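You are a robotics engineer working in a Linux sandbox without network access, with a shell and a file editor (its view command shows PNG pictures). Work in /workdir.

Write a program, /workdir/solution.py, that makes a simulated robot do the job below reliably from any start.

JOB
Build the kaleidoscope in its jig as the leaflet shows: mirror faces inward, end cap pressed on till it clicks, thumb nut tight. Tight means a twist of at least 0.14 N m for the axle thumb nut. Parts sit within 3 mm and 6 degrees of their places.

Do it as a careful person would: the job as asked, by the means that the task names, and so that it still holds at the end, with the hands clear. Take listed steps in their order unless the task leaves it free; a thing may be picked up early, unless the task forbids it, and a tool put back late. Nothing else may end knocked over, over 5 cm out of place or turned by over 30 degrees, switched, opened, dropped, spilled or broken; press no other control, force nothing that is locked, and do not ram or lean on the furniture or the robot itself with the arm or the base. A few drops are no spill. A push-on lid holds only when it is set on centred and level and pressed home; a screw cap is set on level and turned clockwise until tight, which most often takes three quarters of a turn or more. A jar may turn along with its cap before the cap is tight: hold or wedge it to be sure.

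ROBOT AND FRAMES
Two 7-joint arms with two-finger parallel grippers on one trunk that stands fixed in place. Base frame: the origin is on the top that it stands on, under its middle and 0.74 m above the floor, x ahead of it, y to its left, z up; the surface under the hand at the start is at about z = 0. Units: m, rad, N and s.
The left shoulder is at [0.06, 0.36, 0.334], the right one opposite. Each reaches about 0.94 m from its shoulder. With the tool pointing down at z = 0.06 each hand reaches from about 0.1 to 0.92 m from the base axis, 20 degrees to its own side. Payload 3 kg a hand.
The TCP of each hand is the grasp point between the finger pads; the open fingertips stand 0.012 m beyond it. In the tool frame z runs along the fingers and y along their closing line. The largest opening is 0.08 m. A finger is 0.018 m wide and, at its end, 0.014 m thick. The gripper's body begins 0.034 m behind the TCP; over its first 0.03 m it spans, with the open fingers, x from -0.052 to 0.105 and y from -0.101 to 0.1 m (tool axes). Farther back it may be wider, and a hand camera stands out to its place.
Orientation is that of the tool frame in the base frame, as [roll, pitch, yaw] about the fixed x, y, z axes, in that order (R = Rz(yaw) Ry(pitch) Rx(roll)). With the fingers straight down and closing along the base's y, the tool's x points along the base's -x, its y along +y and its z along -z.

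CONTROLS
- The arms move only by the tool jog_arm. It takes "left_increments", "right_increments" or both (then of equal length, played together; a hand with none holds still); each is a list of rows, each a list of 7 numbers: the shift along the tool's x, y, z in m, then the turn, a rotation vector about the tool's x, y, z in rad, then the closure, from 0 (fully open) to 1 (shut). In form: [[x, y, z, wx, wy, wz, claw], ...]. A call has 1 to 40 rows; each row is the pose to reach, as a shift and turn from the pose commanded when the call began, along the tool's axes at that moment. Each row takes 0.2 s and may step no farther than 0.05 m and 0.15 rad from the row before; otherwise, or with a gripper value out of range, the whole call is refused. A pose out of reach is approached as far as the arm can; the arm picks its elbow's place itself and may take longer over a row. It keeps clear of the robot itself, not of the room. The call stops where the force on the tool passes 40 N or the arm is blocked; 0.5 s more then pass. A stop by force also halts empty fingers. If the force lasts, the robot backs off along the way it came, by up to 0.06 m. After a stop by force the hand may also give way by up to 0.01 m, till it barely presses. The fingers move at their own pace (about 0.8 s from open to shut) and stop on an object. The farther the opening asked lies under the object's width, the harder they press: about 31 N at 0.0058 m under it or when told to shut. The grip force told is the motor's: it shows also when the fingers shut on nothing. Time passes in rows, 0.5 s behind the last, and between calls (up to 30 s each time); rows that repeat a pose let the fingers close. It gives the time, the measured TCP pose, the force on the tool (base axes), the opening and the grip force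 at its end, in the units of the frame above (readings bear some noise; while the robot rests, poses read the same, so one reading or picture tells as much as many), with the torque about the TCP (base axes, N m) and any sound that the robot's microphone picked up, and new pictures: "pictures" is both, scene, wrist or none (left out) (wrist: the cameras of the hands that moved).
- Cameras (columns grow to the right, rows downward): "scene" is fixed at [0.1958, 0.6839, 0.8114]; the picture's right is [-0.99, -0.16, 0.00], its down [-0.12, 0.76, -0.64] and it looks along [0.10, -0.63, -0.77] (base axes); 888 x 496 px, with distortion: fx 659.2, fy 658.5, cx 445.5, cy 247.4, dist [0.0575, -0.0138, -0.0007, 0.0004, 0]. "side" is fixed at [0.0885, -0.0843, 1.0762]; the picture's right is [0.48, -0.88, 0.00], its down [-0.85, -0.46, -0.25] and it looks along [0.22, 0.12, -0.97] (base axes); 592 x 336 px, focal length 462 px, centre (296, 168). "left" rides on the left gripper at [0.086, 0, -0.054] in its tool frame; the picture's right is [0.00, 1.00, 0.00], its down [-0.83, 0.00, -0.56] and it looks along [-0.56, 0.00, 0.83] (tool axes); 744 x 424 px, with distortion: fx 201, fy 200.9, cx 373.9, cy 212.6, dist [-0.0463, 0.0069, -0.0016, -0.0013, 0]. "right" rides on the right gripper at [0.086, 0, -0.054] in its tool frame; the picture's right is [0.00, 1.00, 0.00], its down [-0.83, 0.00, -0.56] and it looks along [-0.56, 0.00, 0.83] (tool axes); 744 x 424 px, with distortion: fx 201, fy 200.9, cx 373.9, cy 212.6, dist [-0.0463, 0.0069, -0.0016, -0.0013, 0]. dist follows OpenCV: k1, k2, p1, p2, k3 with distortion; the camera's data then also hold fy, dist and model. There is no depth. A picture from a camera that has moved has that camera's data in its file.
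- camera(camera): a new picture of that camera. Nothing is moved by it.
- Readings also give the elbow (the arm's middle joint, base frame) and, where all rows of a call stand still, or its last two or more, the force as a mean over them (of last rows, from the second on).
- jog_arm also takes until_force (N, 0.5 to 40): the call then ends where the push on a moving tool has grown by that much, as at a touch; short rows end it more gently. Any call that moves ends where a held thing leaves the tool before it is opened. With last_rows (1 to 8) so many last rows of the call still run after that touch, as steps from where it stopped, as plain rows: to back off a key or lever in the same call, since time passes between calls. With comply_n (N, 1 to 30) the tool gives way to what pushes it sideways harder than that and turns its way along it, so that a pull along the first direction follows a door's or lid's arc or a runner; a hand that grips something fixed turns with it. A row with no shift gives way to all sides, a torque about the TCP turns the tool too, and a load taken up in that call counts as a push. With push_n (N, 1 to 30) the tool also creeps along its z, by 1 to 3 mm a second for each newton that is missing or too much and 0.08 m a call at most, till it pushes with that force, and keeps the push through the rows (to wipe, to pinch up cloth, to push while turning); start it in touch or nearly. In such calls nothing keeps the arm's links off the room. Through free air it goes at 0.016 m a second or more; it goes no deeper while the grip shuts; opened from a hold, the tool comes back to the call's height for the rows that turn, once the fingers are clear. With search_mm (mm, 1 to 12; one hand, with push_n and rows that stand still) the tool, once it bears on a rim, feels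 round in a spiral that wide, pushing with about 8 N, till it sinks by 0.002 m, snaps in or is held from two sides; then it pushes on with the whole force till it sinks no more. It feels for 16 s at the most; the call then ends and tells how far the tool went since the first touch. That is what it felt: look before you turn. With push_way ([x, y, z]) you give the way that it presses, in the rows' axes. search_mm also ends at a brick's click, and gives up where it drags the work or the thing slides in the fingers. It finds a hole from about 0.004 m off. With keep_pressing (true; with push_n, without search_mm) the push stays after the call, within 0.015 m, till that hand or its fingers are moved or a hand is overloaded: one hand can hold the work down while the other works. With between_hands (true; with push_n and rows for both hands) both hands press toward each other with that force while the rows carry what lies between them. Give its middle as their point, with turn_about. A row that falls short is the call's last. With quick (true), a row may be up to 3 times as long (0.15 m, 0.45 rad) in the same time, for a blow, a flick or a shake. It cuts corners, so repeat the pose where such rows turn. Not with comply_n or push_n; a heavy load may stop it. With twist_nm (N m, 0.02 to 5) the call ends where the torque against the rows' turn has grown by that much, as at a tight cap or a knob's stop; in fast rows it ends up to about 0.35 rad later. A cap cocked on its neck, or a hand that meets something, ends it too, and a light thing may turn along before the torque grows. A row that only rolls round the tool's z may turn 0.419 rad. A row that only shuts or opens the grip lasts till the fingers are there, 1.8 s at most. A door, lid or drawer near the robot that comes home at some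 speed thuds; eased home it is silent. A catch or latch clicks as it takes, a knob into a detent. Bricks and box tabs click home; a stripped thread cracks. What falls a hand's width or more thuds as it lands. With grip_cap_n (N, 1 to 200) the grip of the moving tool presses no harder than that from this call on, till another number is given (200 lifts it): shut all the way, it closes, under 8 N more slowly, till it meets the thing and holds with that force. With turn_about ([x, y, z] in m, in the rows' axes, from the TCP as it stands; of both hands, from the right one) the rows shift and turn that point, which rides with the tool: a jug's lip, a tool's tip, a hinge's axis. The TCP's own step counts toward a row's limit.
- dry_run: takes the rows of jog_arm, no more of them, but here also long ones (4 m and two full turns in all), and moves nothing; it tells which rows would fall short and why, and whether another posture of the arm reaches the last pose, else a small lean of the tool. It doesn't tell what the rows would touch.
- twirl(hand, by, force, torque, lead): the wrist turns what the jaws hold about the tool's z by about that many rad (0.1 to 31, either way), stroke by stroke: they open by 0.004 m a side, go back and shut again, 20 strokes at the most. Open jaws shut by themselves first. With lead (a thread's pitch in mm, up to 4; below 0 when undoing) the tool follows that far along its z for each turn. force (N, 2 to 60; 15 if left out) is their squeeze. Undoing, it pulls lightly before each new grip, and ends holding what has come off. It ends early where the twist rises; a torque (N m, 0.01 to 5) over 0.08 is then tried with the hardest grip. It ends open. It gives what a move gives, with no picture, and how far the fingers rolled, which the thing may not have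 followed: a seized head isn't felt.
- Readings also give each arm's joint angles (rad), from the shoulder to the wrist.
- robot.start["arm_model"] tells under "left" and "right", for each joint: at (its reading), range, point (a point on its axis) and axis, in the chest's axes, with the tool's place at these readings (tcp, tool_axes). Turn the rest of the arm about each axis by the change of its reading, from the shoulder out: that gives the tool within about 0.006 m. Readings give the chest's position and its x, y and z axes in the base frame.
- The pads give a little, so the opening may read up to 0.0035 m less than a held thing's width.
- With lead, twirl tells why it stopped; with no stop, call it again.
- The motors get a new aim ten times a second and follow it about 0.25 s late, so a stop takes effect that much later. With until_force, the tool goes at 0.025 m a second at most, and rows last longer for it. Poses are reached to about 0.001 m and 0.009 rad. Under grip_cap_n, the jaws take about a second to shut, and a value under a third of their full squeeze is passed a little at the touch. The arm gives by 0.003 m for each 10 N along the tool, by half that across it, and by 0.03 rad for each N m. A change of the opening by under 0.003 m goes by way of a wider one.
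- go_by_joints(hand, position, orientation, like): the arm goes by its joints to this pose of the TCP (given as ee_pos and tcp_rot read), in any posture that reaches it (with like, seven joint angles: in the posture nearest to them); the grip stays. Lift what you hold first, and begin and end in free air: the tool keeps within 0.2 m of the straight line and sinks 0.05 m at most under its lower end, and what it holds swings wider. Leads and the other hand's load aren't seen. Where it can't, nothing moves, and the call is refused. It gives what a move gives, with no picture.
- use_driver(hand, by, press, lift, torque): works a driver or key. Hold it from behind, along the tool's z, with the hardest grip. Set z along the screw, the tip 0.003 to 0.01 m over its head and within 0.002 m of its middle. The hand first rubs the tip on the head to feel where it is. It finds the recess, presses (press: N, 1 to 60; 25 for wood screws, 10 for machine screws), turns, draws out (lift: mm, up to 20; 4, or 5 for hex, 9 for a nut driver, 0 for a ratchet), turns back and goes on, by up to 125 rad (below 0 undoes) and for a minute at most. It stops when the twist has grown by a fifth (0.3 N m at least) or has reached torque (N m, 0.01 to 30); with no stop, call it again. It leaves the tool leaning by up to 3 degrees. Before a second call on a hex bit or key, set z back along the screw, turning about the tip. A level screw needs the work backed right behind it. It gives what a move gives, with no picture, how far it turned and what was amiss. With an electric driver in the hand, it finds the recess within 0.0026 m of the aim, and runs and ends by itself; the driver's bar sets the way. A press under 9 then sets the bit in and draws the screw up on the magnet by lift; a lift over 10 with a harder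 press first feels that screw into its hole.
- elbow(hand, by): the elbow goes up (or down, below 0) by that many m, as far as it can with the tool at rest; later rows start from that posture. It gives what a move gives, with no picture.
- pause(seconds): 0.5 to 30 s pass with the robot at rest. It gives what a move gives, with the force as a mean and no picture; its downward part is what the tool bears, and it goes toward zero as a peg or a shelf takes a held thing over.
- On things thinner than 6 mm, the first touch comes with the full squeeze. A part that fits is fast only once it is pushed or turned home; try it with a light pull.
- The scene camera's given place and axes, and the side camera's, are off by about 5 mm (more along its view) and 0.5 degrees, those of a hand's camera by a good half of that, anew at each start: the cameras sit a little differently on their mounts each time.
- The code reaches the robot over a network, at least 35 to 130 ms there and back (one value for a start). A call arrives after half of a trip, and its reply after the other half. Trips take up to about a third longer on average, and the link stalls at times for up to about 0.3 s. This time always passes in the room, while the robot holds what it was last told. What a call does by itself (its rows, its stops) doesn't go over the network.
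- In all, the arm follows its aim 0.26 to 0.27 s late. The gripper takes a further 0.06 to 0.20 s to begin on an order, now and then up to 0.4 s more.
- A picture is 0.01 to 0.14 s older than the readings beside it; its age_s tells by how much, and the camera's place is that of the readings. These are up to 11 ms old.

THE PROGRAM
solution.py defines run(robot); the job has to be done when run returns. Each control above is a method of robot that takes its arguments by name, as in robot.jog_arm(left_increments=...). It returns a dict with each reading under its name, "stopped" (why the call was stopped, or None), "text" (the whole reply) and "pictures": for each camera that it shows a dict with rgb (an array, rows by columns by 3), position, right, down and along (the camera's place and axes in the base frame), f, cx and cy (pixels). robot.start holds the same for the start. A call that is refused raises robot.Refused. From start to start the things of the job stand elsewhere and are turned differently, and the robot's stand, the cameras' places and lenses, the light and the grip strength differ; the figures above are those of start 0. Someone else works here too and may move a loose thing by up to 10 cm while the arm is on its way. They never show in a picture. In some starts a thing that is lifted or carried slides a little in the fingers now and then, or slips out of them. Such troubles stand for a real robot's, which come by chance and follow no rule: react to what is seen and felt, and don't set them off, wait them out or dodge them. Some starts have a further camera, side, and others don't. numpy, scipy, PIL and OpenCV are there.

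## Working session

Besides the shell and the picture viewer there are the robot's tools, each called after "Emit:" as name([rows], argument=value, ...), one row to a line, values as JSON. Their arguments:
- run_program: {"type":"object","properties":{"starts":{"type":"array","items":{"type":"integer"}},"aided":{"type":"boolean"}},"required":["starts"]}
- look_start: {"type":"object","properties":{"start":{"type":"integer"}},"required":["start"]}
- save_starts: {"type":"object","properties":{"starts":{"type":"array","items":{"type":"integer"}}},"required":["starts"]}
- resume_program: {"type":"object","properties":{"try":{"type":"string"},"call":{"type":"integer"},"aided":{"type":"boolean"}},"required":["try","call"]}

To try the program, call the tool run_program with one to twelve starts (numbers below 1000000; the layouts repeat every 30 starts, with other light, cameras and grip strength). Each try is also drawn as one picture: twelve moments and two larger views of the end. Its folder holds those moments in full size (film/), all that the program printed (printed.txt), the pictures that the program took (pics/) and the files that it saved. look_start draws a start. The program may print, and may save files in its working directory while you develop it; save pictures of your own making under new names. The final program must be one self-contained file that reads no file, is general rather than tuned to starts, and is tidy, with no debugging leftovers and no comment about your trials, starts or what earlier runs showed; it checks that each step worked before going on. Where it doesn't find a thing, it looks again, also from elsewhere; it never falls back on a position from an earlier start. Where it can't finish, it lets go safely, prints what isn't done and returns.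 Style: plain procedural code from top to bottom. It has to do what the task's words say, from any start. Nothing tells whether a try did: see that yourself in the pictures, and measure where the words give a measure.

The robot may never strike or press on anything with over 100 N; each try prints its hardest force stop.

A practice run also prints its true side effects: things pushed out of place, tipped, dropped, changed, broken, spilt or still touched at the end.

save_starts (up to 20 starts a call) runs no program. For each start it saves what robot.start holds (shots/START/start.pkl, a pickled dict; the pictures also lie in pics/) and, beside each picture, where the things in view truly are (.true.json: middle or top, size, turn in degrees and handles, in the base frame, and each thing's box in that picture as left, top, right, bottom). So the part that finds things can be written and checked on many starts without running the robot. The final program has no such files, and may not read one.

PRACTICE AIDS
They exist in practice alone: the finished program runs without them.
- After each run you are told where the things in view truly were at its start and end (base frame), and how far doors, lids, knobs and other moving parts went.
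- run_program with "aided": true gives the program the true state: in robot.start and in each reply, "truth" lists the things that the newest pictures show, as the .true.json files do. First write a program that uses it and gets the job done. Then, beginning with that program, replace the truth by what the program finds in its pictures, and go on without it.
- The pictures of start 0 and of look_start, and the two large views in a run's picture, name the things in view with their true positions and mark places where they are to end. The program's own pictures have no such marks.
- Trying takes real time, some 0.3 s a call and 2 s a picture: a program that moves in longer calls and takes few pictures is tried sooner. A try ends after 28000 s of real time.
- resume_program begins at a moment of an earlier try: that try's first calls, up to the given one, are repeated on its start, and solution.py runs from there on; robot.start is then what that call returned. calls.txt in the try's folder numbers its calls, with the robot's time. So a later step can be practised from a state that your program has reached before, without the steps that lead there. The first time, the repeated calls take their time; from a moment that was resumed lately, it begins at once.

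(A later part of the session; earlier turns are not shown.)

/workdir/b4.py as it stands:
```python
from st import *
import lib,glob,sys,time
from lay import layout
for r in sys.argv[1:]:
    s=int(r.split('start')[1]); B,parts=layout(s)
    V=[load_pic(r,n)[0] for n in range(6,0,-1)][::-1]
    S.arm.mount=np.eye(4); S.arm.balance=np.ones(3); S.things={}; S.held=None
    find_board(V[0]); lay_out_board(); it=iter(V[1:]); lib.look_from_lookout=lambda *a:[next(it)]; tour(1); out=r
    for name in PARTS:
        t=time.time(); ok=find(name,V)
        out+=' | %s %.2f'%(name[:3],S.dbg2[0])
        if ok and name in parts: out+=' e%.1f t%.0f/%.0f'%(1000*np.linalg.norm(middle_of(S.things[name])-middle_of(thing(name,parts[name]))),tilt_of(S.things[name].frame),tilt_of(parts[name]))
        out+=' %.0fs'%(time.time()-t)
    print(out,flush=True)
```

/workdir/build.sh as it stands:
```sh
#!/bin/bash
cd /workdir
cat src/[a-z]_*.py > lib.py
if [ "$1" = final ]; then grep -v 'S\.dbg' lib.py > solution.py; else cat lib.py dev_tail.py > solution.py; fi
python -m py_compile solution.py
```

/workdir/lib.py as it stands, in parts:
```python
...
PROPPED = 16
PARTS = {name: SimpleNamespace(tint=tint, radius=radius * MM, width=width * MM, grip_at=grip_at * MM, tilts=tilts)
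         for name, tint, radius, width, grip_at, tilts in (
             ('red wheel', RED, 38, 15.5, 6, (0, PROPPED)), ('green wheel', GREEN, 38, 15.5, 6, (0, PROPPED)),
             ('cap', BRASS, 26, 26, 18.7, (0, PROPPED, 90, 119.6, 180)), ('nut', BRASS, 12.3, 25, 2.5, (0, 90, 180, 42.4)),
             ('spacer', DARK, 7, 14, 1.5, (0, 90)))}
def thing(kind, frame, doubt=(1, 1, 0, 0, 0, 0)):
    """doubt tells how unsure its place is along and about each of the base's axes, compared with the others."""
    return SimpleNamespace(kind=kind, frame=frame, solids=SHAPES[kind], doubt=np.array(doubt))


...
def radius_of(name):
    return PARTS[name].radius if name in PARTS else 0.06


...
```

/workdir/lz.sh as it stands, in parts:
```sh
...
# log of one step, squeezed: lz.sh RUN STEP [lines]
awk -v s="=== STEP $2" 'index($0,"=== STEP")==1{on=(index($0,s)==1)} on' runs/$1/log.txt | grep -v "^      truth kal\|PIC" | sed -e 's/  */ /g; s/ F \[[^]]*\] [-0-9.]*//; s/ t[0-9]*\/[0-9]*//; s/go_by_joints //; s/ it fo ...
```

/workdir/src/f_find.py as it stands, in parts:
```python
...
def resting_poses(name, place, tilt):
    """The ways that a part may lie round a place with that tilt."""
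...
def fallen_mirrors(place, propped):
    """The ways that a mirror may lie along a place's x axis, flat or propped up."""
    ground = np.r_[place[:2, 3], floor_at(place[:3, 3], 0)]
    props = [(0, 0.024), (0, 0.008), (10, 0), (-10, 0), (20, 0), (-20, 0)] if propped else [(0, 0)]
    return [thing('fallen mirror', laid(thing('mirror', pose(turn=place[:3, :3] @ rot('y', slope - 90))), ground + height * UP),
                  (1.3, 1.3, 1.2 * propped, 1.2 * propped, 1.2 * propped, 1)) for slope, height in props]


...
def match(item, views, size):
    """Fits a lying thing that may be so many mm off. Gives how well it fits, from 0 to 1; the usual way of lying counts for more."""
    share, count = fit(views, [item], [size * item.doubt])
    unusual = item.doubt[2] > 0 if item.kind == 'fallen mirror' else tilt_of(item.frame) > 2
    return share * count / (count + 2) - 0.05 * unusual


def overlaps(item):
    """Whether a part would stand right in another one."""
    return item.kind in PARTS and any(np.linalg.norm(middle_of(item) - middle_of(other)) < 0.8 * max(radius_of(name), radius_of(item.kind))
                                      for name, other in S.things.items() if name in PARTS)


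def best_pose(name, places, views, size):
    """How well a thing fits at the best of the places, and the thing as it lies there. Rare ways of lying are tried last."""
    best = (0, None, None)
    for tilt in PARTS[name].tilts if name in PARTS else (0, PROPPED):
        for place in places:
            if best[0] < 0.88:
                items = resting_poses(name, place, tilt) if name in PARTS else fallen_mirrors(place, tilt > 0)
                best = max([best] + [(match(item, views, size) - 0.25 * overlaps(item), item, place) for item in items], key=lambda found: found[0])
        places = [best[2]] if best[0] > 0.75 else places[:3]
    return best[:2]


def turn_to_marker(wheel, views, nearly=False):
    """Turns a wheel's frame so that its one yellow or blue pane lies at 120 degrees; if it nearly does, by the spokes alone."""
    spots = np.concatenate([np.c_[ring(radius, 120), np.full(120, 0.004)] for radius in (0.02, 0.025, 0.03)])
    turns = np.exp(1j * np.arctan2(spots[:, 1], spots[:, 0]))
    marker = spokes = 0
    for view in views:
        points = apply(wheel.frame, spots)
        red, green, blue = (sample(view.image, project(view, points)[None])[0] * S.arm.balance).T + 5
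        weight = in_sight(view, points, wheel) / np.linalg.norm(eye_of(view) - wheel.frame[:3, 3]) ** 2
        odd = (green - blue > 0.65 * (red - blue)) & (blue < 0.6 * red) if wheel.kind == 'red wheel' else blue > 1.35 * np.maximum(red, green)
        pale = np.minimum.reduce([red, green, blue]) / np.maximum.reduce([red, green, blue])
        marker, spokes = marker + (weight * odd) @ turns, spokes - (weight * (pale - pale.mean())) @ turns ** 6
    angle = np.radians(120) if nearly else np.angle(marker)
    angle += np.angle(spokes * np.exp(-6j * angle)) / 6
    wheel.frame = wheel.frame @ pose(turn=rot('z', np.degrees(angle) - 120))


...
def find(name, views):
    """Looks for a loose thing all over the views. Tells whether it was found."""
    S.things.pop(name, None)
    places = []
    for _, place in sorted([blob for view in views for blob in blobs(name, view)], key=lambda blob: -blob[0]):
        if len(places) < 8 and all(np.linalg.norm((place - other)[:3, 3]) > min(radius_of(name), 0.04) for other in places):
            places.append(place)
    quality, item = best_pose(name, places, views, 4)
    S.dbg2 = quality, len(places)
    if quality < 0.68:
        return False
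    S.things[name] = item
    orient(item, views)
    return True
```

```bash
cd /workdir && cat > ed.py <<'EOF'
def rep(path, old, new):
    p='/workdir/src/'+path; s=open(p).read()
    assert s.count(old)==1, (path, s.count(old), old[:60])
    open(p,'w').write(s.replace(old,new))
def sub(path, a, b, new):
    p='/workdir/src/'+path; s=open(p).read()
    assert s.count(a)==1, (path, s.count(a), a[:60])
    i=s.index(a); j=s.index(b,i+1) if b else len(s)
    open(p,'w').write(s[:i]+new+s[j:])
EOF
python - <<'EOF'
from ed import *
sub('f_find.py','def best_pose','def turn_to_marker','''def best_pose(name, places, views, size):
    """How well a thing fits at the best of the places, and the thing as it lies there. The likeliest place comes first."""
    tilts, ranks = PARTS[name].tilts if name in PARTS else (0, PROPPED), range(len(places))
    best = (0, None)
    for rank, tilt in [*product(ranks[:1], tilts), *product(ranks[1:], tilts[:1]), *product(ranks[1:3], tilts[1:])]:
        if best[0] < (0.8 if rank and tilt else 0.88):
            items = resting_poses(name, places[rank], tilt) if name in PARTS else fallen_mirrors(places[rank], tilt > 0)
            handicap = 0.04 * (rank > 0)
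            best = max([best] + [(match(item, views, size) - handicap - 0.25 * overlaps(item), item) for item in items], key=lambda found: found[0])
    return best


''')
rep('f_find.py','''        if len(places) < 8 and all(np.linalg.norm((place - other)[:3, 3]) > min(radius_of(name), 0.04) for other in places):
''','''        apart = all(np.linalg.norm((place - other)[:3, 3]) > min(radius_of(name), 0.04) for other in places)
        if len(places) < 8 and apart and not overlaps(thing(name if name in PARTS else 'mirror', place)):
''')
EOF
./build.sh; (python b4.py 037_start{11,15,9,3,5} > /tmp/a.txt & python b4.py 037_start{12,18,20,6} 032_start{1,2} > /tmp/b.txt; wait; cat /tmp/a.txt /tmp/b.txt)
```

```text
037_start11 | red 0.90 e0.6 t17/16 3s | gre 0.97 e0.1 t0/0 1s | cap 0.91 e0.5 t0/0 1s | nut 0.92 e0.0 t0/0 1s | spa 0.98 e0.4 t0/0 1s
037_start15 | red 0.97 e0.4 t0/0 1s | gre 0.89 e0.8 t0/0 1s | cap 0.94 e1.1 t0/0 1s | nut 0.81 e5.5 t42/90 2s | spa 0.97 e0.9 t0/0 0s
037_start9 | red 0.86 e0.3 t14/14 2s | gre 0.97 e0.6 t0/0 1s | cap 0.95 e1.2 t0/0 2s | nut 0.96 e0.7 t0/0 1s | spa 0.87 e0.9 t90/90 2s
037_start3 | red 0.94 e0.7 t0/0 1s | gre 0.87 e1.0 t1/0 3s | cap 0.94 e0.6 t0/0 1s | nut 0.97 e0.3 t0/0 1s | spa 0.88 e0.9 t0/0 1s
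037_start5 | red 0.94 e0.3 t0/0 1s | gre 0.89 e1.1 t19/18 4s | cap 0.88 e1.5 t0/0 1s | nut 0.97 e0.7 t0/0 1s | spa 0.97 e0.9 t0/0 1s
037_start12 | red 0.97 e0.7 t0/0 1s | gre 0.93 e1.0 t0/0 1s | cap 0.91 e1.6 t0/0 1s | nut 0.95 e0.8 t0/0 1s | spa 0.98 e0.4 t0/0 1s
037_start18 | red 0.96 e0.2 t0/0 1s | gre 0.95 e0.3 t0/0 1s | cap 0.84 e1.3 t0/0 6s | nut 0.98 e0.4 t0/0 1s | spa 0.98 e0.3 t0/0 1s
037_start20 | red 0.95 e0.4 t0/0 1s | gre 0.99 e0.5 t0/0 1s | cap 0.92 e0.9 t0/0 3s | nut 0.98 e0.6 t0/0 1s | spa 0.97 e0.4 t0/0 1s
037_start6 | red 0.92 e0.9 t17/16 3s | gre 0.96 e0.4 t0/0 1s | cap 0.97 e0.3 t0/0 1s | nut 0.98 e0.3 t0/0 1s | spa 0.96 e0.2 t0/0 1s
032_start1 | red 0.97 e0.3 t0/0 1s | gre 0.94 e0.7 t0/0 1s | cap 0.97 e0.4 t0/0 1s | nut 0.98 e0.5 t0/0 1s | spa 0.97 e0.4 t0/0 0s
032_start2 | red 0.97 e0.5 t0/0 1s | gre 0.97 e0.4 t0/0 1s | cap 0.90 e1.2 t0/0 1s | nut 0.97 e0.5 t0/0 0s | spa 0.97 e0.4 t0/0 0s
```

Emit:
run_program(starts=[45,56,69,33,62,66,41,72,48,60,70,58], aided=true)

```text
start 45: the program ran to its end; ended at 715 s after 446 calls; force stops 0; side effects: none; picture: runs/040_start45/film.png
truly, at the start (base frame, m): mirror strip middle [0.299, 0.0, 0.077], turned -90.0 degrees; mirror strip middle [0.299, 0.065, 0.077], turned -90.0 degrees; mirror strip middle [0.299, 0.13, 0.077], turned -90.0 degrees; red colour wheel middle [0.243, -0.402, 0.019], turned -112.0 degrees; green colour wheel middle [0.199, -0.161, 0.019], turned -13.0 degrees; black spacer middle [0.175, -0.071, 0.017], turned -168.0 degrees; brass end cap middle [0.424, -0.084, 0.024], turned 65.0 degrees; axle thumb nut middle [0.141, -0.435, 0.012], turned -90.0 degrees; kaleidoscope leaflet middle [0.618, -0.054, 0.133], turned -95.0 degrees;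 kaleidoscope barrel middle [0.317, -0.13, 0.106], turned -90.0 degrees
truly, at the end (base frame, m): mirror strip middle [0.332, -0.13, 0.076], turned -90.0 degrees; mirror strip middle [0.314, -0.14, 0.076], turned 150.0 degrees; mirror strip middle [0.314, -0.119, 0.076], turned 30.0 degrees; red colour wheel middle [0.343, -0.13, 0.158], turned -91.0 degrees; green colour wheel middle [0.343, -0.13, 0.182], turned -90.0 degrees; brass end cap middle [0.312, -0.13, 0.134], turned -89.0 degrees; axle thumb nut middle [0.141, -0.435, 0.012], turned -90.0 degrees
cap: the part has slipped out of the fingers
cap: the part has slipped out of the fingers
red wheel: the part has slipped out of the fingers
red wheel: the arm fell short in a straight move
green wheel: the green wheel does not lie as it did
nut: the arm fell short in a straight move
nut: the arm fell short in a straight move
nut: the arm fell short in a straight move
nut: the arm cannot get there
nut: the arm cannot get there
nut: the arm cannot get there
nut: the arm cannot get there
nut: the arm cannot get there
nut: the arm cannot get there
Not done: nut

start 56: the program ran to its end; ended at 720 s after 341 calls; force stops 0; side effects: none; picture: runs/040_start56/film.png
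truly, at the start (base frame, m): mirror strip middle [0.349, 0.05, 0.077], turned -90.0 degrees; mirror strip middle [0.349, 0.115, 0.077], turned -90.0 degrees; mirror strip middle [0.349, 0.18, 0.077], turned -90.0 degrees; red colour wheel middle [0.504, -0.328, 0.019], turned 124.0 degrees; green colour wheel middle [0.311, -0.196, 0.019], turned 117.0 degrees; black spacer middle [0.38, -0.019, 0.017], turned 47.0 degrees; brass end cap middle [0.495, -0.134, 0.024], turned 116.0 degrees; axle thumb nut middle [0.214, -0.179, 0.019], turned -71.0 degrees; kaleidoscope barrel middle [0.367, -0.08, 0.106], turned -90.0 degrees; kaleidoscope leaflet middle [0.679, -0.08, 0.133], turned -90.0 degrees; kaleidoscope work board middle [0.37, -0.08, 0.021], turned -90.0 degrees
truly, at the end (base frame, m): mirror strip middle [0.382, -0.08, 0.076], turned -91.0 degrees; mirror strip middle [0.363, -0.09, 0.076], turned 149.0 degrees; mirror strip middle [0.364, -0.07, 0.076], turned 29.0 degrees; red colour wheel middle [0.393, -0.08, 0.158], turned -89.0 degrees; green colour wheel middle [0.393, -0.08, 0.182], turned -92.0 degrees; brass end cap middle [0.374, -0.087, 0.134], turned 29.0 degrees; axle thumb nut middle [0.393, -0.08, 0.197], turned -70.0 degrees
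cap: the cap does not lie as it did
red wheel: the fingers touched something on the way to the red wheel
The kaleidoscope is built.

start 69: the program ran to its end; ended at 932 s after 433 calls; force stops 0; side effects: none; picture: runs/040_start69/film.png
truly, at the start (base frame, m): mirror strip middle [0.349, 0.05, 0.077], turned -90.0 degrees; mirror strip middle [0.349, 0.115, 0.077], turned -90.0 degrees; mirror strip middle [0.349, 0.18, 0.077], turned -90.0 degrees; red colour wheel middle [0.191, -0.139, 0.016], turned -162.0 degrees; green colour wheel middle [0.346, -0.359, 0.019], turned 43.0 degrees; black spacer middle [0.32, -0.459, 0.006], turned -17.0 degrees; brass end cap middle [0.463, -0.391, 0.024], turned -124.0 degrees; axle thumb nut middle [0.231, -0.396, 0.019], turned -9.0 degrees; kaleidoscope leaflet middle [0.661, -0.155, 0.133], turned -89.0 degrees; kaleidoscope barrel middle [0.367, -0.08, 0.106], turned -90.0 degrees; kaleidoscope work board middle [0.37, -0.08, 0.021], turned -90.0 degrees
truly, at the end (base frame, m): mirror strip middle [0.382, -0.08, 0.076], turned -91.0 degrees; mirror strip middle [0.363, -0.09, 0.076], turned 149.0 degrees; mirror strip middle [0.364, -0.07, 0.076], turned 29.0 degrees; red colour wheel middle [0.393, -0.08, 0.158], turned -91.0 degrees; green colour wheel middle [0.393, -0.08, 0.182], turned -91.0 degrees; black spacer middle [0.393, -0.08, 0.17], turned -82.0 degrees; brass end cap middle [0.374, -0.087, 0.134], turned 29.0 degrees; axle thumb nut middle [0.393, -0.08, 0.197], turned 94.0 degrees
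spacer: the spacer does not go down the axle
spacer: the spacer does not go down the axle
The kaleidoscope is built.

start 33: the program ran to its end; ended at 439 s after 288 calls; force stops 0; side effects: none; picture: runs/040_start33/film.png
truly, at the start (base frame, m): mirror strip middle [0.349, 0.0, 0.077], turned -90.0 degrees; mirror strip middle [0.349, 0.065, 0.077], turned -90.0 degrees; mirror strip middle [0.349, 0.13, 0.077], turned -90.0 degrees; red colour wheel middle [0.29, -0.325, 0.019], turned 88.0 degrees; green colour wheel middle [0.258, -0.043, 0.019], turned -96.0 degrees; black spacer middle [0.191, -0.334, 0.005], turned 74.0 degrees; brass end cap middle [0.507, -0.166, 0.024], turned 43.0 degrees; axle thumb nut middle [0.484, -0.252, 0.019], turned 160.0 degrees; kaleidoscope leaflet middle [0.673, -0.111, 0.133], turned -87.0 degrees; kaleidoscope barrel middle [0.367, -0.13, 0.106], turned -90.0 degrees
truly, at the end (base frame, m): mirror strip middle [0.382, -0.13, 0.076], turned -90.0 degrees; mirror strip middle [0.364, -0.141, 0.076], turned 150.0 degrees; mirror strip middle [0.364, -0.12, 0.076], turned 30.0 degrees; red colour wheel middle [0.393, -0.13, 0.158], turned -88.0 degrees; green colour wheel middle [0.258, -0.043, 0.019], turned -96.0 degrees; black spacer middle [0.137, -0.337, 0.005], turned 61.0 degrees; brass end cap middle [0.362, -0.13, 0.134], turned -91.0 degrees; axle thumb nut middle [0.484, -0.252, 0.019], turned 160.0 degrees
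spacer: the arm fell short in a straight move
spacer: the arm fell short in a straight move
spacer: the arm fell short in a straight move
spacer: the spacer does not lie as it did
spacer: the arm cannot get there
spacer: the arm cannot get there
spacer: the arm cannot get there
spacer: the arm cannot get there
spacer: the arm cannot get there
Not done: spacer, green wheel, nut

start 62: the program ran to its end; ended at 4689 s after 1004 calls; force stops 0; side effects: ks nut on the floor; picture: runs/040_start62/film.png
truly, at the start (base frame, m): mirror strip middle [0.349, 0.1, 0.077], turned -90.0 degrees; mirror strip middle [0.349, 0.165, 0.077], turned -90.0 degrees; mirror strip middle [0.349, 0.23, 0.077], turned -90.0 degrees; red colour wheel middle [0.264, -0.315, 0.019], turned 144.0 degrees; green colour wheel middle [0.383, -0.214, 0.019], turned 86.0 degrees; black spacer middle [0.312, -0.09, 0.017], turned 32.0 degrees; brass end cap middle [0.241, 0.111, 0.024], turned -140.0 degrees; axle thumb nut middle [0.429, -0.005, 0.019], turned 150.0 degrees; kaleidoscope leaflet middle [0.669, -0.036, 0.133], turned -89.0 degrees
truly, at the end (base frame, m): mirror strip middle [0.381, -0.03, 0.076], turned -91.0 degrees; mirror strip middle [0.364, -0.041, 0.076], turned 150.0 degrees; mirror strip middle [0.363, -0.02, 0.076], turned 29.0 degrees; red colour wheel middle [0.392, -0.03, 0.158], turned -81.0 degrees; green colour wheel middle [0.392, -0.03, 0.182], turned -81.0 degrees; brass end cap middle [0.374, -0.037, 0.134], turned 29.0 degrees; axle thumb nut middle [-0.457, 0.026, -0.727], turned -180.0 degrees
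cap: the part has slipped out of the fingers
room for the wheels: the part has slipped out of the fingers
nut: the nut does not come tight
nut: the nut does not come tight
nut: the nut does not come tight
nut: the nut does not come tight
nut: the nut does not come tight
nut: the nut does not come tight
nut: the nut does not come tight
nut: the nut does not come tight
nut: the nut does not come tight
Not done: nut

start 66: the program ran to its end; ended at 824 s after 407 calls; force stops 0; side effects: none; picture: runs/040_start66/film.png
truly, at the start (base frame, m): mirror strip middle [0.349, 0.05, 0.077], turned -90.0 degrees; mirror strip middle [0.349, 0.115, 0.077], turned -90.0 degrees; mirror strip middle [0.349, 0.18, 0.077], turned -90.0 degrees; red colour wheel middle [0.198, -0.24, 0.017], turned 26.0 degrees; green colour wheel middle [0.499, -0.193, 0.019], turned 32.0 degrees; black spacer middle [0.306, -0.135, 0.017], turned -2.0 degrees; brass end cap middle [0.434, -0.411, 0.024], turned 85.0 degrees; axle thumb nut middle [0.252, -0.352, 0.019], turned 65.0 degrees; kaleidoscope leaflet middle [0.673, -0.016, 0.133], turned -90.0 degrees; kaleidoscope barrel middle [0.367, -0.08, 0.106], turned -90.0 degrees
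truly, at the end (base frame, m): mirror strip middle [0.382, -0.081, 0.076], turned -91.0 degrees; mirror strip middle [0.364, -0.09, 0.076], turned 149.0 degrees; mirror strip middle [0.364, -0.07, 0.076], turned 29.0 degrees; red colour wheel middle [0.393, -0.08, 0.158], turned -89.0 degrees; green colour wheel middle [0.393, -0.08, 0.182], turned -92.0 degrees; brass end cap middle [0.362, -0.08, 0.134], turned -93.0 degrees; axle thumb nut middle [0.393, -0.08, 0.197], turned 129.0 degrees
green wheel: the green wheel does not lie as it did
nut: the arm fell short in a straight move
nut: the arm fell short in a straight move
nut: the arm has no room for a straight move
The kaleidoscope is built.

start 41: the program ran to its end; ended at 720 s after 356 calls; force stops 0; side effects: none; picture: runs/040_start41/film.png
truly, at the start (base frame, m): mirror strip middle [0.299, 0.2, 0.077], turned -90.0 degrees; mirror strip middle [0.299, 0.265, 0.077], turned -90.0 degrees; mirror strip middle [0.299, 0.33, 0.077], turned -90.0 degrees; red colour wheel middle [0.149, -0.097, 0.017], turned -63.0 degrees; green colour wheel middle [0.229, -0.253, 0.019], turned 111.0 degrees; black spacer middle [0.433, 0.039, 0.017], turned -149.0 degrees; brass end cap middle [0.262, -0.076, 0.024], turned -56.0 degrees; axle thumb nut middle [0.162, -0.005, 0.019], turned 142.0 degrees; kaleidoscope leaflet middle [0.62, 0.008, 0.133], turned -92.0 degrees; kaleidoscope barrel middle [0.317, 0.07, 0.106], turned -90.0 degrees
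truly, at the end (base frame, m): mirror strip middle [0.331, 0.07, 0.076], turned -91.0 degrees; mirror strip middle [0.314, 0.059, 0.076], turned 149.0 degrees; mirror strip middle [0.313, 0.08, 0.076], turned 29.0 degrees; red colour wheel middle [0.343, 0.07, 0.158], turned -90.0 degrees; green colour wheel middle [0.343, 0.069, 0.182], turned -91.0 degrees; black spacer middle [0.343, 0.07, 0.17], turned -98.0 degrees; brass end cap middle [0.311, 0.07, 0.134], turned -93.0 degrees; axle thumb nut middle [0.343, 0.07, 0.197], turned -158.0 degrees
green wheel: the arm fell short in a straight move
green wheel: the green wheel does not lie as it did
The kaleidoscope is built.

start 72: the program ran to its end; ended at 752 s after 387 calls; force stops 0; side effects: none; picture: runs/040_start72/film.png
truly, at the start (base frame, m): mirror strip middle [0.349, 0.05, 0.077], turned -90.0 degrees; mirror strip middle [0.349, 0.115, 0.077], turned -90.0 degrees; mirror strip middle [0.349, 0.18, 0.077], turned -90.0 degrees; red colour wheel middle [0.466, -0.027, 0.019], turned 164.0 degrees; green colour wheel middle [0.264, 0.003, 0.019], turned 68.0 degrees; black spacer middle [0.425, -0.144, 0.017], turned -130.0 degrees; brass end cap middle [0.41, 0.1, 0.024], turned 65.0 degrees; axle thumb nut middle [0.214, -0.154, 0.019], turned 178.0 degrees; kaleidoscope leaflet middle [0.662, 0.023, 0.133], turned -91.0 degrees; kaleidoscope barrel middle [0.367, -0.08, 0.106], turned -90.0 degrees; kaleidoscope work board middle [0.37, -0.08, 0.021], turned -90.0 degrees
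truly, at the end (base frame, m): mirror strip middle [0.382, -0.081, 0.076], turned -91.0 degrees; mirror strip middle [0.364, -0.09, 0.076], turned 149.0 degrees; mirror strip middle [0.365, -0.07, 0.076], turned 29.0 degrees; red colour wheel middle [0.392, -0.08, 0.158], turned -90.0 degrees; green colour wheel middle [0.393, -0.08, 0.182], turned -91.0 degrees; black spacer middle [0.393, -0.08, 0.17], turned -121.0 degrees; brass end cap middle [0.361, -0.08, 0.134], turned -91.0 degrees; axle thumb nut middle [0.393, -0.08, 0.197], turned -139.0 degrees
mirror 3: the mirror does not find its groove
spacer: the spacer does not lie as it did
The kaleidoscope is built.

start 48: the program ran to its end; ended at 855 s after 426 calls; force stops 0; side effects: none; picture: runs/040_start48/film.png
truly, at the start (base frame, m): mirror strip middle [0.349, 0.05, 0.077], turned -90.0 degrees; mirror strip middle [0.349, 0.115, 0.077], turned -90.0 degrees; mirror strip middle [0.349, 0.18, 0.077], turned -90.0 degrees; red colour wheel middle [0.212, -0.106, 0.019], turned -117.0 degrees; green colour wheel middle [0.213, -0.334, 0.019], turned -121.0 degrees; black spacer middle [0.459, -0.22, 0.017], turned -97.0 degrees; brass end cap middle [0.252, 0.054, 0.024], turned -94.0 degrees; axle thumb nut middle [0.473, -0.097, 0.019], turned 166.0 degrees; kaleidoscope leaflet middle [0.669, -0.119, 0.133], turned -92.0 degrees; kaleidoscope barrel middle [0.367, -0.08, 0.106], turned -90.0 degrees; kaleidoscope work board middle [0.37, -0.08, 0.021], turned -90.0 degrees
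truly, at the end (base frame, m): mirror strip middle [0.382, -0.08, 0.076], turned -91.0 degrees; mirror strip middle [0.364, -0.09, 0.076], turned 150.0 degrees; mirror strip middle [0.363, -0.07, 0.076], turned 29.0 degrees; red colour wheel middle [0.392, -0.08, 0.158], turned -92.0 degrees; green colour wheel middle [0.392, -0.08, 0.182], turned -92.0 degrees; brass end cap middle [0.374, -0.087, 0.134], turned 30.0 degrees; axle thumb nut middle [0.393, -0.08, 0.197], turned -162.0 degrees
cap: the part has turned in the fingers
cap: the part has turned in the fingers
green wheel: the arm fell short in a straight move
green wheel: the arm fell short in a straight move
green wheel: the arm fell short in a straight move
green wheel: the arm fell short in a straight move
The kaleidoscope is built.

start 60: the program ran to its end; ended at 820 s after 411 calls; force stops 0; side effects: none; picture: runs/040_start60/film.png
truly, at the start (base frame, m): mirror strip middle [0.299, 0.2, 0.077], turned -90.0 degrees; mirror strip middle [0.299, 0.265, 0.077], turned -90.0 degrees; mirror strip middle [0.299, 0.33, 0.077], turned -90.0 degrees; red colour wheel middle [0.404, -0.181, 0.019], turned -122.0 degrees; green colour wheel middle [0.243, -0.295, 0.018], turned 57.0 degrees; black spacer middle [0.408, 0.086, 0.017], turned 41.0 degrees; brass end cap middle [0.352, 0.173, 0.024], turned -109.0 degrees; axle thumb nut middle [0.245, 0.033, 0.019], turned 123.0 degrees; kaleidoscope leaflet middle [0.622, 0.023, 0.133], turned -88.0 degrees; kaleidoscope barrel middle [0.317, 0.07, 0.106], turned -90.0 degrees; kaleidoscope work board middle [0.32, 0.07, 0.021], turned -90.0 degrees
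truly, at the end (base frame, m): mirror strip middle [0.332, 0.07, 0.076], turned -91.0 degrees; mirror strip middle [0.313, 0.06, 0.076], turned 149.0 degrees; mirror strip middle [0.314, 0.08, 0.076], turned 30.0 degrees; red colour wheel middle [0.343, 0.07, 0.158], turned -89.0 degrees; green colour wheel middle [0.343, 0.07, 0.182], turned -87.0 degrees; black spacer middle [0.343, 0.07, 0.17], turned 33.0 degrees; brass end cap middle [0.324, 0.063, 0.134], turned 28.0 degrees; axle thumb nut middle [0.343, 0.07, 0.197], turned 143.0 degrees
green wheel: the arm fell short in a straight move
green wheel: the arm fell short in a straight move
green wheel: the arm fell short in a straight move
green wheel: the arm fell short in a straight move
The kaleidoscope is built.

start 70: the program ran to its end; ended at 785 s after 394 calls; force stops 0; side effects: none; picture: runs/040_start70/film.png
truly, at the start (base frame, m): mirror strip middle [0.299, 0.15, 0.077], turned -90.0 degrees; mirror strip middle [0.299, 0.215, 0.077], turned -90.0 degrees; mirror strip middle [0.299, 0.28, 0.077], turned -90.0 degrees; red colour wheel middle [0.422, 0.063, 0.019], turned 92.0 degrees; green colour wheel middle [0.394, -0.104, 0.019], turned -172.0 degrees; black spacer middle [0.188, -0.268, 0.017], turned 151.0 degrees; brass end cap middle [0.213, 0.093, 0.024], turned -21.0 degrees; axle thumb nut middle [0.214, 0.023, 0.019], turned 74.0 degrees; kaleidoscope leaflet middle [0.607, 0.098, 0.133], turned -92.0 degrees; kaleidoscope barrel middle [0.317, 0.02, 0.106], turned -90.0 degrees; kaleidoscope work board middle [0.32, 0.02, 0.021], turned -90.0 degrees
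truly, at the end (base frame, m): mirror strip middle [0.331, 0.019, 0.076], turned -91.0 degrees; mirror strip middle [0.314, 0.01, 0.076], turned 149.0 degrees; mirror strip middle [0.313, 0.03, 0.076], turned 29.0 degrees; red colour wheel middle [0.343, 0.02, 0.158], turned -89.0 degrees; green colour wheel middle [0.343, 0.02, 0.182], turned -88.0 degrees; brass end cap middle [0.323, 0.013, 0.134], turned 28.0 degrees; axle thumb nut middle [0.343, 0.02, 0.197], turned 56.0 degrees
mirror 3: the mirror does not find its groove
spacer: the arm fell short in a straight move
spacer: the arm fell short in a straight move
The kaleidoscope is built.

start 58: the program ran to its end; ended at 410 s after 241 calls; force stops 0; side effects: none; picture: runs/040_start58/film.png
truly, at the start (base frame, m): mirror strip middle [0.349, 0.05, 0.077], turned -90.0 degrees; mirror strip middle [0.349, 0.115, 0.077], turned -90.0 degrees; mirror strip middle [0.349, 0.18, 0.077], turned -90.0 degrees; red colour wheel middle [0.311, -0.433, 0.019], turned 118.0 degrees; green colour wheel middle [0.221, -0.308, 0.019], turned -129.0 degrees; black spacer middle [0.401, -0.007, 0.017], turned 18.0 degrees; brass end cap middle [0.305, 0.13, 0.024], turned 89.0 degrees; axle thumb nut middle [0.423, -0.138, 0.019], turned -9.0 degrees; kaleidoscope leaflet middle [0.679, -0.05, 0.133], turned -90.0 degrees; kaleidoscope barrel middle [0.367, -0.08, 0.106], turned -90.0 degrees; kaleidoscope work board middle [0.37, -0.08, 0.021], turned -90.0 degrees
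truly, at the end (base frame, m): mirror strip middle [0.382, -0.08, 0.076], turned -90.0 degrees; mirror strip middle [0.365, -0.09, 0.076], turned 150.0 degrees; mirror strip middle [0.365, -0.069, 0.076], turned 30.0 degrees; red colour wheel middle [0.311, -0.433, 0.019], turned 118.0 degrees; green colour wheel middle [0.221, -0.308, 0.019], turned -129.0 degrees; black spacer middle [0.401, -0.007, 0.017], turned 18.0 degrees; brass end cap middle [0.431, -0.254, 0.024], turned 29.0 degrees; axle thumb nut middle [0.423, -0.138, 0.019], turned -9.0 degrees
cap: the part has turned in the fingers
cap: the part has slipped out of the fingers
cap: the fingers touched something on the way to the cap
cap: the cap does not lie as it did
cap: the cap does not lie as it did
cap: the cap does not lie as it did
cap: the fingers touched something on the way to the cap
cap: the fingers touched something on the way to the cap
cap: the cap does not lie as it did
Not done: cap, room for the wheels, red wheel, spacer, green wheel, nu
```

```bash
cd /workdir; for s in 45 33 66 41 48 60 70; do echo "#### $s"; grep -B3 "PRINT.*fell short" runs/040_start$s/log.txt | grep -v "fit\|PIC" | sed -e 's/  */ /g; s/ F \[[^]]*\] [-0-9.]*//' | cut -c1-210 | head -14; done
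```

```text
#### 45
 278 go_L t421/934 [ 268.3 -381.9 105.1] [ 0.79 0.98 0.62 1.45 -0.67 0.62 -3.14] w27.9 
 - REFUSED go_by_joints left [ 242.43 -398.92 92.35] [ 0.8 1.05 0.67 1.41 -0.73 0.59 -3.16] from [ 0.79 0.98 0.62 1.45 -0.67 0.62 -3.14] it found no way there; nothing moved
 279 jogL t422/936 [ 261.7 -385.8 101.8] [ 0.8 0.99 0.63 1.45 -0.67 0.6 -3.15] w27.9 {'until_force': 8} {'left hand out of reach, approached as far as the arm can': "row 2 (row 2: the arm would meet the robot's
PRINT red wheel: the arm fell short in a straight move
--
 395 jogR t641/1373 [ 155.6 -508.2 86.7] [-0.81 0.17 0.29 2.85 2.52 -0.4 0.05] w80.0 {'until_force': 8} 
 - REFUSED go_by_joints right [ 144.37 -482.2 82.74] [-0.81 0.2 0.32 2.86 2.62 -0.41 0.09] from [-0.81 0.17 0.29 2.85 2.52 -0.4 0.05] it found no way there; nothing moved
 396 jogR t642/1375 [ 155.6 -508.3 86.6] [-0.81 0.17 0.29 2.85 2.52 -0.4 0.05] w80.0 {'until_force': 8} {'right hand out of reach, approached as far as the arm can': "row 1 (row 1: the arm would meet the robot'
PRINT nut: the arm fell short in a straight move
--
 405 go_R t660/1397 [ 181.1 -436.1 65.7] [ 0.29 0.38 -1. 2.85 -2.48 -0.41 -0.91] w80.0 
 - REFUSED go_by_joints right [ 157.75 -445.76 72.79] [ 0.32 0.38 -1.04 2.86 -2.62 -0.41 -0.93] from [ 0.29 0.38 -1. 2.85 -2.48 -0.41 -0.91] it found no way there; nothing moved
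 406 jogR t661/1398 [ 173.1 -440. 68.5] [ 0.3 0.38 -1.03 2.86 -2.52 -0.41 -0.92] w80.0 {'until_force': 8} {'right hand out of reach, approached as far as the arm can': "row 2 (row 2: the arm would meet the robo
PRINT nut: the arm fell short in a straight move
#### 33
 218 jogL t342/878 [ 208.4 -305.8 84.8] [ 0.96 0.79 0.46 1.64 -0.46 0.82 -1.35] w26.4 {'until_force': 8} {'head pan, tilt': [-0.335, 1.087]} 
 - REFUSED go_by_joints left [ 192.12 -312.9 73.5 ] [ 1. 0.82 0.44 1.62 -0.45 0.8 -1.51] from [ 0.96 0.79 0.46 1.64 -0.46 0.82 -1.35] it found no way there; nothing moved
 219 jogL t343/880 [ 208.4 -305.8 84.9] [ 0.96 0.79 0.46 1.64 -0.46 0.82 -1.35] w26.4 {'until_force': 8} {'left hand out of reach, approached as far as the arm can': "row 1 (row 1: the arm would meet the robot'
PRINT spacer: the arm fell short in a straight move
--
 231 jogL t364/914 [ 210.8 -296.1 84.6] [ 0.57 1.12 1.05 1.58 -1.1 1.18 -1.21] w26.4 {'until_force': 8} {'left hand out of reach, approached as far as the arm can': "row 3 (row 3: the arm would meet the robot's
 - REFUSED go_by_joints left [ 192.12 -312.9 73.5 ] [ 0.52 1.3 1.2 1.55 -1.27 1.22 -1.18] from [ 0.57 1.12 1.05 1.58 -1.1 1.18 -1.21] it found no way there; nothing moved
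 232 jogL t365/916 [ 210.9 -296. 84.4] [ 0.56 1.12 1.05 1.58 -1.1 1.18 -1.21] w26.4 {'until_force': 8} {'left hand out of reach, approached as far as the arm can': "row 1 (row 1: the arm would meet the robot's 
PRINT spacer: the arm fell short in a straight move
--
 best_pose 0.83 tilt 0
 246 jogR t392/957 [ 195.3 -332.8 75.5] [-0.59 0.39 0.84 2.78 2.71 -0.48 0.68] w26.3 {'until_force': 4} {'right hand out of reach, approached as far as the arm can': "row 1 (row 1: the arm would meet the robot'
PRINT spacer: the arm fell short in a straight move
#### 66
 326 go_L t547/1382 [ 260.2 -310.9 119.1] [ 0.69 0.95 0.82 1.47 -0.79 1.12 0.25] w37.1 
 - REFUSED go_by_joints left [ 252.48 -333.66 103.82] [ 0.66 1.11 0.95 1.38 -0.95 1.17 0.4 ] from [ 0.69 0.95 0.82 1.47 -0.79 1.12 0.25] it found no way there; nothing moved
 327 jogL t548/1384 [ 257.7 -316.2 115.2] [ 0.7 0.97 0.81 1.46 -0.79 1.11 0.28] w37.1 {'until_force': 8} {'left hand out of reach, approached as far as the arm can': "row 2 (row 2: the arm would meet the robot'
PRINT nut: the arm fell short in a straight move
--
 - REFUSED go_by_joints left [ 252.11 -352.29 86.5 ] [ 0.68 1.2 0.97 1.29 -1. 1.16 -0.01] from [ 0.7 0.96 0.81 1.46 -0.79 1.11 0.28] it found no way there; nothing moved
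 - REFUSED go_by_joints left [ 253.16 -329.82 106.55] [ 0.7 1.04 0.86 1.4 -0.86 1.13 0.18] from [ 0.7 0.96 0.81 1.46 -0.79 1.11 0.28] it found no way there; nothing moved
 330 jogL t556/1398 [ 257.8 -316.2 115.2] [ 0.7 0.96 0.81 1.46 -0.79 1.11 0.28] w37.1 {'until_force': 8} {'left hand out of reach, approached as far as the arm can': "row 1 (row 1: the arm would meet the robot'
PRINT nut: the arm fell short in a straight move
#### 41
 260 go_L t419/1038 [ 253.6 -225.6 122.8] [ 1.14 0.49 0.11 1.96 -0.09 0.69 -2.6 ] w27.6 {'head pan, tilt': [-0.07, 1.171]} 
 - REFUSED go_by_joints left [ 228.87 -253.06 90. ] [ 1.22 0.6 0.08 1.88 -0.07 0.67 -2.65] from [ 1.14 0.49 0.11 1.96 -0.09 0.69 -2.6 ] it found no way there; nothing moved
 261 jogL t421/1041 [ 232.7 -246.6 96.9] [ 1.16 0.58 0.13 1.9 -0.12 0.67 -2.62] w27.6 {'until_force': 8} {'left hand out of reach, approached as far as the arm can': "row 5 (row 5: the arm would meet the robot'
PRINT green wheel: the arm fell short in a straight move
#### 48
 302 jogL t509/1197 [ 212.4 -333.6 48.9] [ 0.79 1.07 0.74 1.45 -0.82 0.95 -1.23] w28.0 {'until_force': 4} {'left hand out of reach, approached as far as the arm can': "row 3 (row 3: the arm would meet the robot
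PRINT green wheel: the arm fell short in a straight move
--
 - REFUSED go_by_joints left [ 212.7 -333.79 90. ] [ 0.65 1.13 0.98 1.45 -0.99 1.11 -0.82] from [ 0.79 1.07 0.74 1.45 -0.82 0.95 -1.23] it found no way there; nothing moved
 - REFUSED go_by_joints left [ 209.11 -333.55 60.17] [ 0.74 1.09 0.82 1.45 -0.88 1. -1.1 ] from [ 0.79 1.07 0.74 1.45 -0.82 0.95 -1.23] it found no way there; nothing moved
 305 jogL t514/1205 [ 212.5 -333.5 48.7] [ 0.79 1.07 0.74 1.45 -0.82 0.95 -1.23] w28.0 {'until_force': 8} {'left hand out of reach, approached as far as the arm can': "row 1 (row 1: the arm would meet the robot
PRINT green wheel: the arm fell short in a straight move
--
 307 jogL t519/1211 [ 212.5 -333.5 48.7] [ 0.79 1.07 0.74 1.45 -0.82 0.95 -1.23] w28.0 
 - REFUSED go_by_joints left [ 211.56 -334.23 99.07] [ 0.76 0.99 0.79 1.48 -0.78 1.01 -1.25] from [ 0.79 1.07 0.74 1.45 -0.82 0.95 -1.23] it found no way there; nothing moved
 308 jogL t520/1214 [ 212.9 -334. 60.4] [ 0.78 1.05 0.75 1.46 -0.81 0.96 -1.24] w28.0 {'until_force': 8} {'left hand out of reach, approached as far as the arm can': "row 2 (row 2: the arm would meet the robot'
PRINT green wheel: the arm fell short in a straight move
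--
 314 go_L t530/1226 [ 212.7 -333.5 111.4] [ 0.69 1.04 0.92 1.46 -0.88 1.09 -0.97] w28.0 
#### 60
 265 jogL t413/942 [ 252. -286.9 103.2] [ 0.68 1.16 1.01 1.29 -0.95 1.52 -2.31] w27.8 {'until_force': 8} 
 - REFUSED go_by_joints left [ 242.7 -298.34 88.42] [ 0.66 1.32 1.18 1.22 -1.12 1.6 -2.28] from [ 0.68 1.16 1.01 1.29 -0.95 1.52 -2.31] it found no way there; nothing moved
 266 jogL t414/944 [ 252.1 -286.9 103.3] [ 0.68 1.16 1.01 1.29 -0.95 1.52 -2.31] w27.8 {'until_force': 8} {'left hand out of reach, approached as far as the arm can': "row 1 (row 1: the arm would meet the robot
PRINT green wheel: the arm fell short in a straight move
--
 - REFUSED go_by_joints left [ 242.7 -298.34 88.42] [ 0.65 1.33 1.2 1.22 -1.14 1.62 -2.8 ] from [ 0.68 1.16 1.01 1.29 -0.95 1.52 -2.31] it found no way there; nothing moved
 - REFUSED go_by_joints left [ 246.83 -291.49 97.79] [ 0.67 1.22 1.08 1.26 -1.02 1.56 -2.47] from [ 0.68 1.16 1.01 1.29 -0.95 1.52 -2.31] it found no way there; nothing moved
 269 jogL t420/953 [ 252. -286.9 103.3] [ 0.68 1.16 1.01 1.29 -0.95 1.52 -2.31] w27.8 {'until_force': 8} {'left hand out of reach, approached as far as the arm can': "row 1 (row 1: the arm would meet the robot'
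PRINT green wheel: the arm fell short in a straight move
--
 282 jogL t440/982 [ 256.3 -286.7 104.4] [ 0.71 1.1 0.93 1.29 -0.87 1.48 -2.84] w27.8 {'until_force': 8} 
 - REFUSED go_by_joints left [ 242.7 -298.34 88.42] [ 0.69 1.24 1.06 1.23 -1. 1.54 -2.83] from [ 0.71 1.1 0.93 1.29 -0.87 1.48 -2.84] it found no way there; nothing moved
 283 jogL t441/983 [ 256.3 -286.7 104.6] [ 0.71 1.1 0.93 1.29 -0.87 1.48 -2.84] w27.8 {'until_force': 8} {'left hand out of reach, approached as far as the arm can': "row 1 (row 1: the arm would meet the robot'
PRINT green wheel: the arm fell short in a straight move
#### 70
 best_pose 0.95 tilt 0
 267 jogL t411/1037 [ 188.6 -268.4 69.1] [ 1.04 0.69 0.35 1.83 -0.36 0.68 -0.5 ] w26.3 {'until_force': 4} {'left hand out of reach, approached as far as the arm can': "row 5 (row 5: the arm would meet the robot
PRINT spacer: the arm fell short in a straight move
--
 best_pose 0.95 tilt 0
 273 jogL t420/1050 [ 188.3 -268.5 80.6] [ 1.03 0.67 0.36 1.84 -0.35 0.69 -0.5 ] w26.3 {'until_force': 4} {'left hand out of reach, approached as far as the arm can': "row 2 (row 2: the arm would meet the robot
PRINT spacer: the arm fell short in a straight move
```

```bash
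cd /workdir && grep -h -o "hand out of reach.*" runs/040_start*/log.txt | sed 's/row [0-9]*//g' | cut -c1-260 | sort | uniq -c; grep -c REFUSED runs/040_start*/log.txt; tail -qn1 runs/040_start*/log.txt
```

```text
      1 hand out of reach, approached as far as the arm can': " (: the arm would meet the robot's body; short by 0.003 m and 0.0 rad)"} 
      1 hand out of reach, approached as far as the arm can': " (: the arm would meet the robot's body; short by 0.004 m and 0.0 rad)", 'head pan, tilt': [-0.335, 1.087]} 
      2 hand out of reach, approached as far as the arm can': " (: the arm would meet the robot's body; short by 0.004 m and 0.0 rad)"} 
      1 hand out of reach, approached as far as the arm can': " (: the arm would meet the robot's body; short by 0.004 m and 0.017 rad)"} 
      1 hand out of reach, approached as far as the arm can': " (: the arm would meet the robot's body; short by 0.004 m and 0.087 rad)"} 
      1 hand out of reach, approached as far as the arm can': " (: the arm would meet the robot's body; short by 0.005 m and 0.0 rad)"} 
      1 hand out of reach, approached as far as the arm can': " (: the arm would meet the robot's body; short by 0.005 m and 0.017 rad)", 'head pan, tilt': [-0.335, 1.087]} 
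      1 hand out of reach, approached as far as the arm can': " (: the arm would meet the robot's body; short by 0.005 m and 0.052 rad)"} 
      1 hand out of reach, approached as far as the arm can': " (: the arm would meet the robot's body; short by 0.006 m and 0.0 rad)"} 
      1 hand out of reach, approached as far as the arm can': " (: the arm would meet the robot's body; short by 0.007 m and 0.017 rad)"} 
      1 hand out of reach, approached as far as the arm can': " (: the arm would meet the robot's body; short by 0.008 m and 0.017 rad)", 'head pan, tilt': [-0.335, 1.087]} 
      1 hand out of reach, approached as far as the arm can': " (: the arm would meet the robot's body; short by 0.008 m and 0.017 rad)"} 
      1 hand out of reach, approached as far as the arm can': " (: the arm would meet the robot's body; short by 0.008 m and 0.035 rad)"} 
      1 hand out of reach, approached as far as the arm can': " (: the arm would meet the robot's body; short by 0.008 m and 0.052 rad)"} 
      1 hand out of reach, approached as far as the arm can': " (: the arm would meet the robot's body; short by 0.009 m and 0.017 rad)"} 
      1 hand out of reach, approached as far as the arm can': " (: the arm would meet the robot's body; short by 0.009 m and 0.035 rad)"} 
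      1 hand out of reach, approached as far as the arm can': " (: the arm would meet the robot's body; short by 0.009 m and 0.052 rad)"} 
      1 hand out of reach, approached as far as the arm can': " (: the arm would meet the robot's body; short by 0.01 m and 0.017 rad)", 'head pan, tilt': [-0.07, 1.171]} 
      1 hand out of reach, approached as far as the arm can': " (: the arm would meet the robot's body; short by 0.01 m and 0.07 rad)", 'head pan, tilt': [-0.335, 1.087]} 
      1 hand out of reach, approached as far as the arm can': " (: the arm would meet the robot's body; short by 0.013 m and 0.052 rad)"} 
runs/040_start33/log.txt:13
runs/040_start41/log.txt:4
runs/040_start45/log.txt:12
runs/040_start48/log.txt:5
runs/040_start56/log.txt:0
runs/040_start58/log.txt:0
runs/040_start60/log.txt:10
runs/040_start62/log.txt:0
runs/040_start66/log.txt:6
runs/040_start69/log.txt:0
runs/040_start70/log.txt:5
runs/040_start72/log.txt:0
END real 1025 cpu 47
END real 1829 cpu 59
END real 1472 cpu 95
END real 2014 cpu 76
END real 1738 cpu 71
END real 947 cpu 86
END real 1842 cpu 74
END real 9922 cpu 109
END real 2047 cpu 75
END real 2219 cpu 67
END real 1925 cpu 53
END real 1777 cpu 69
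```

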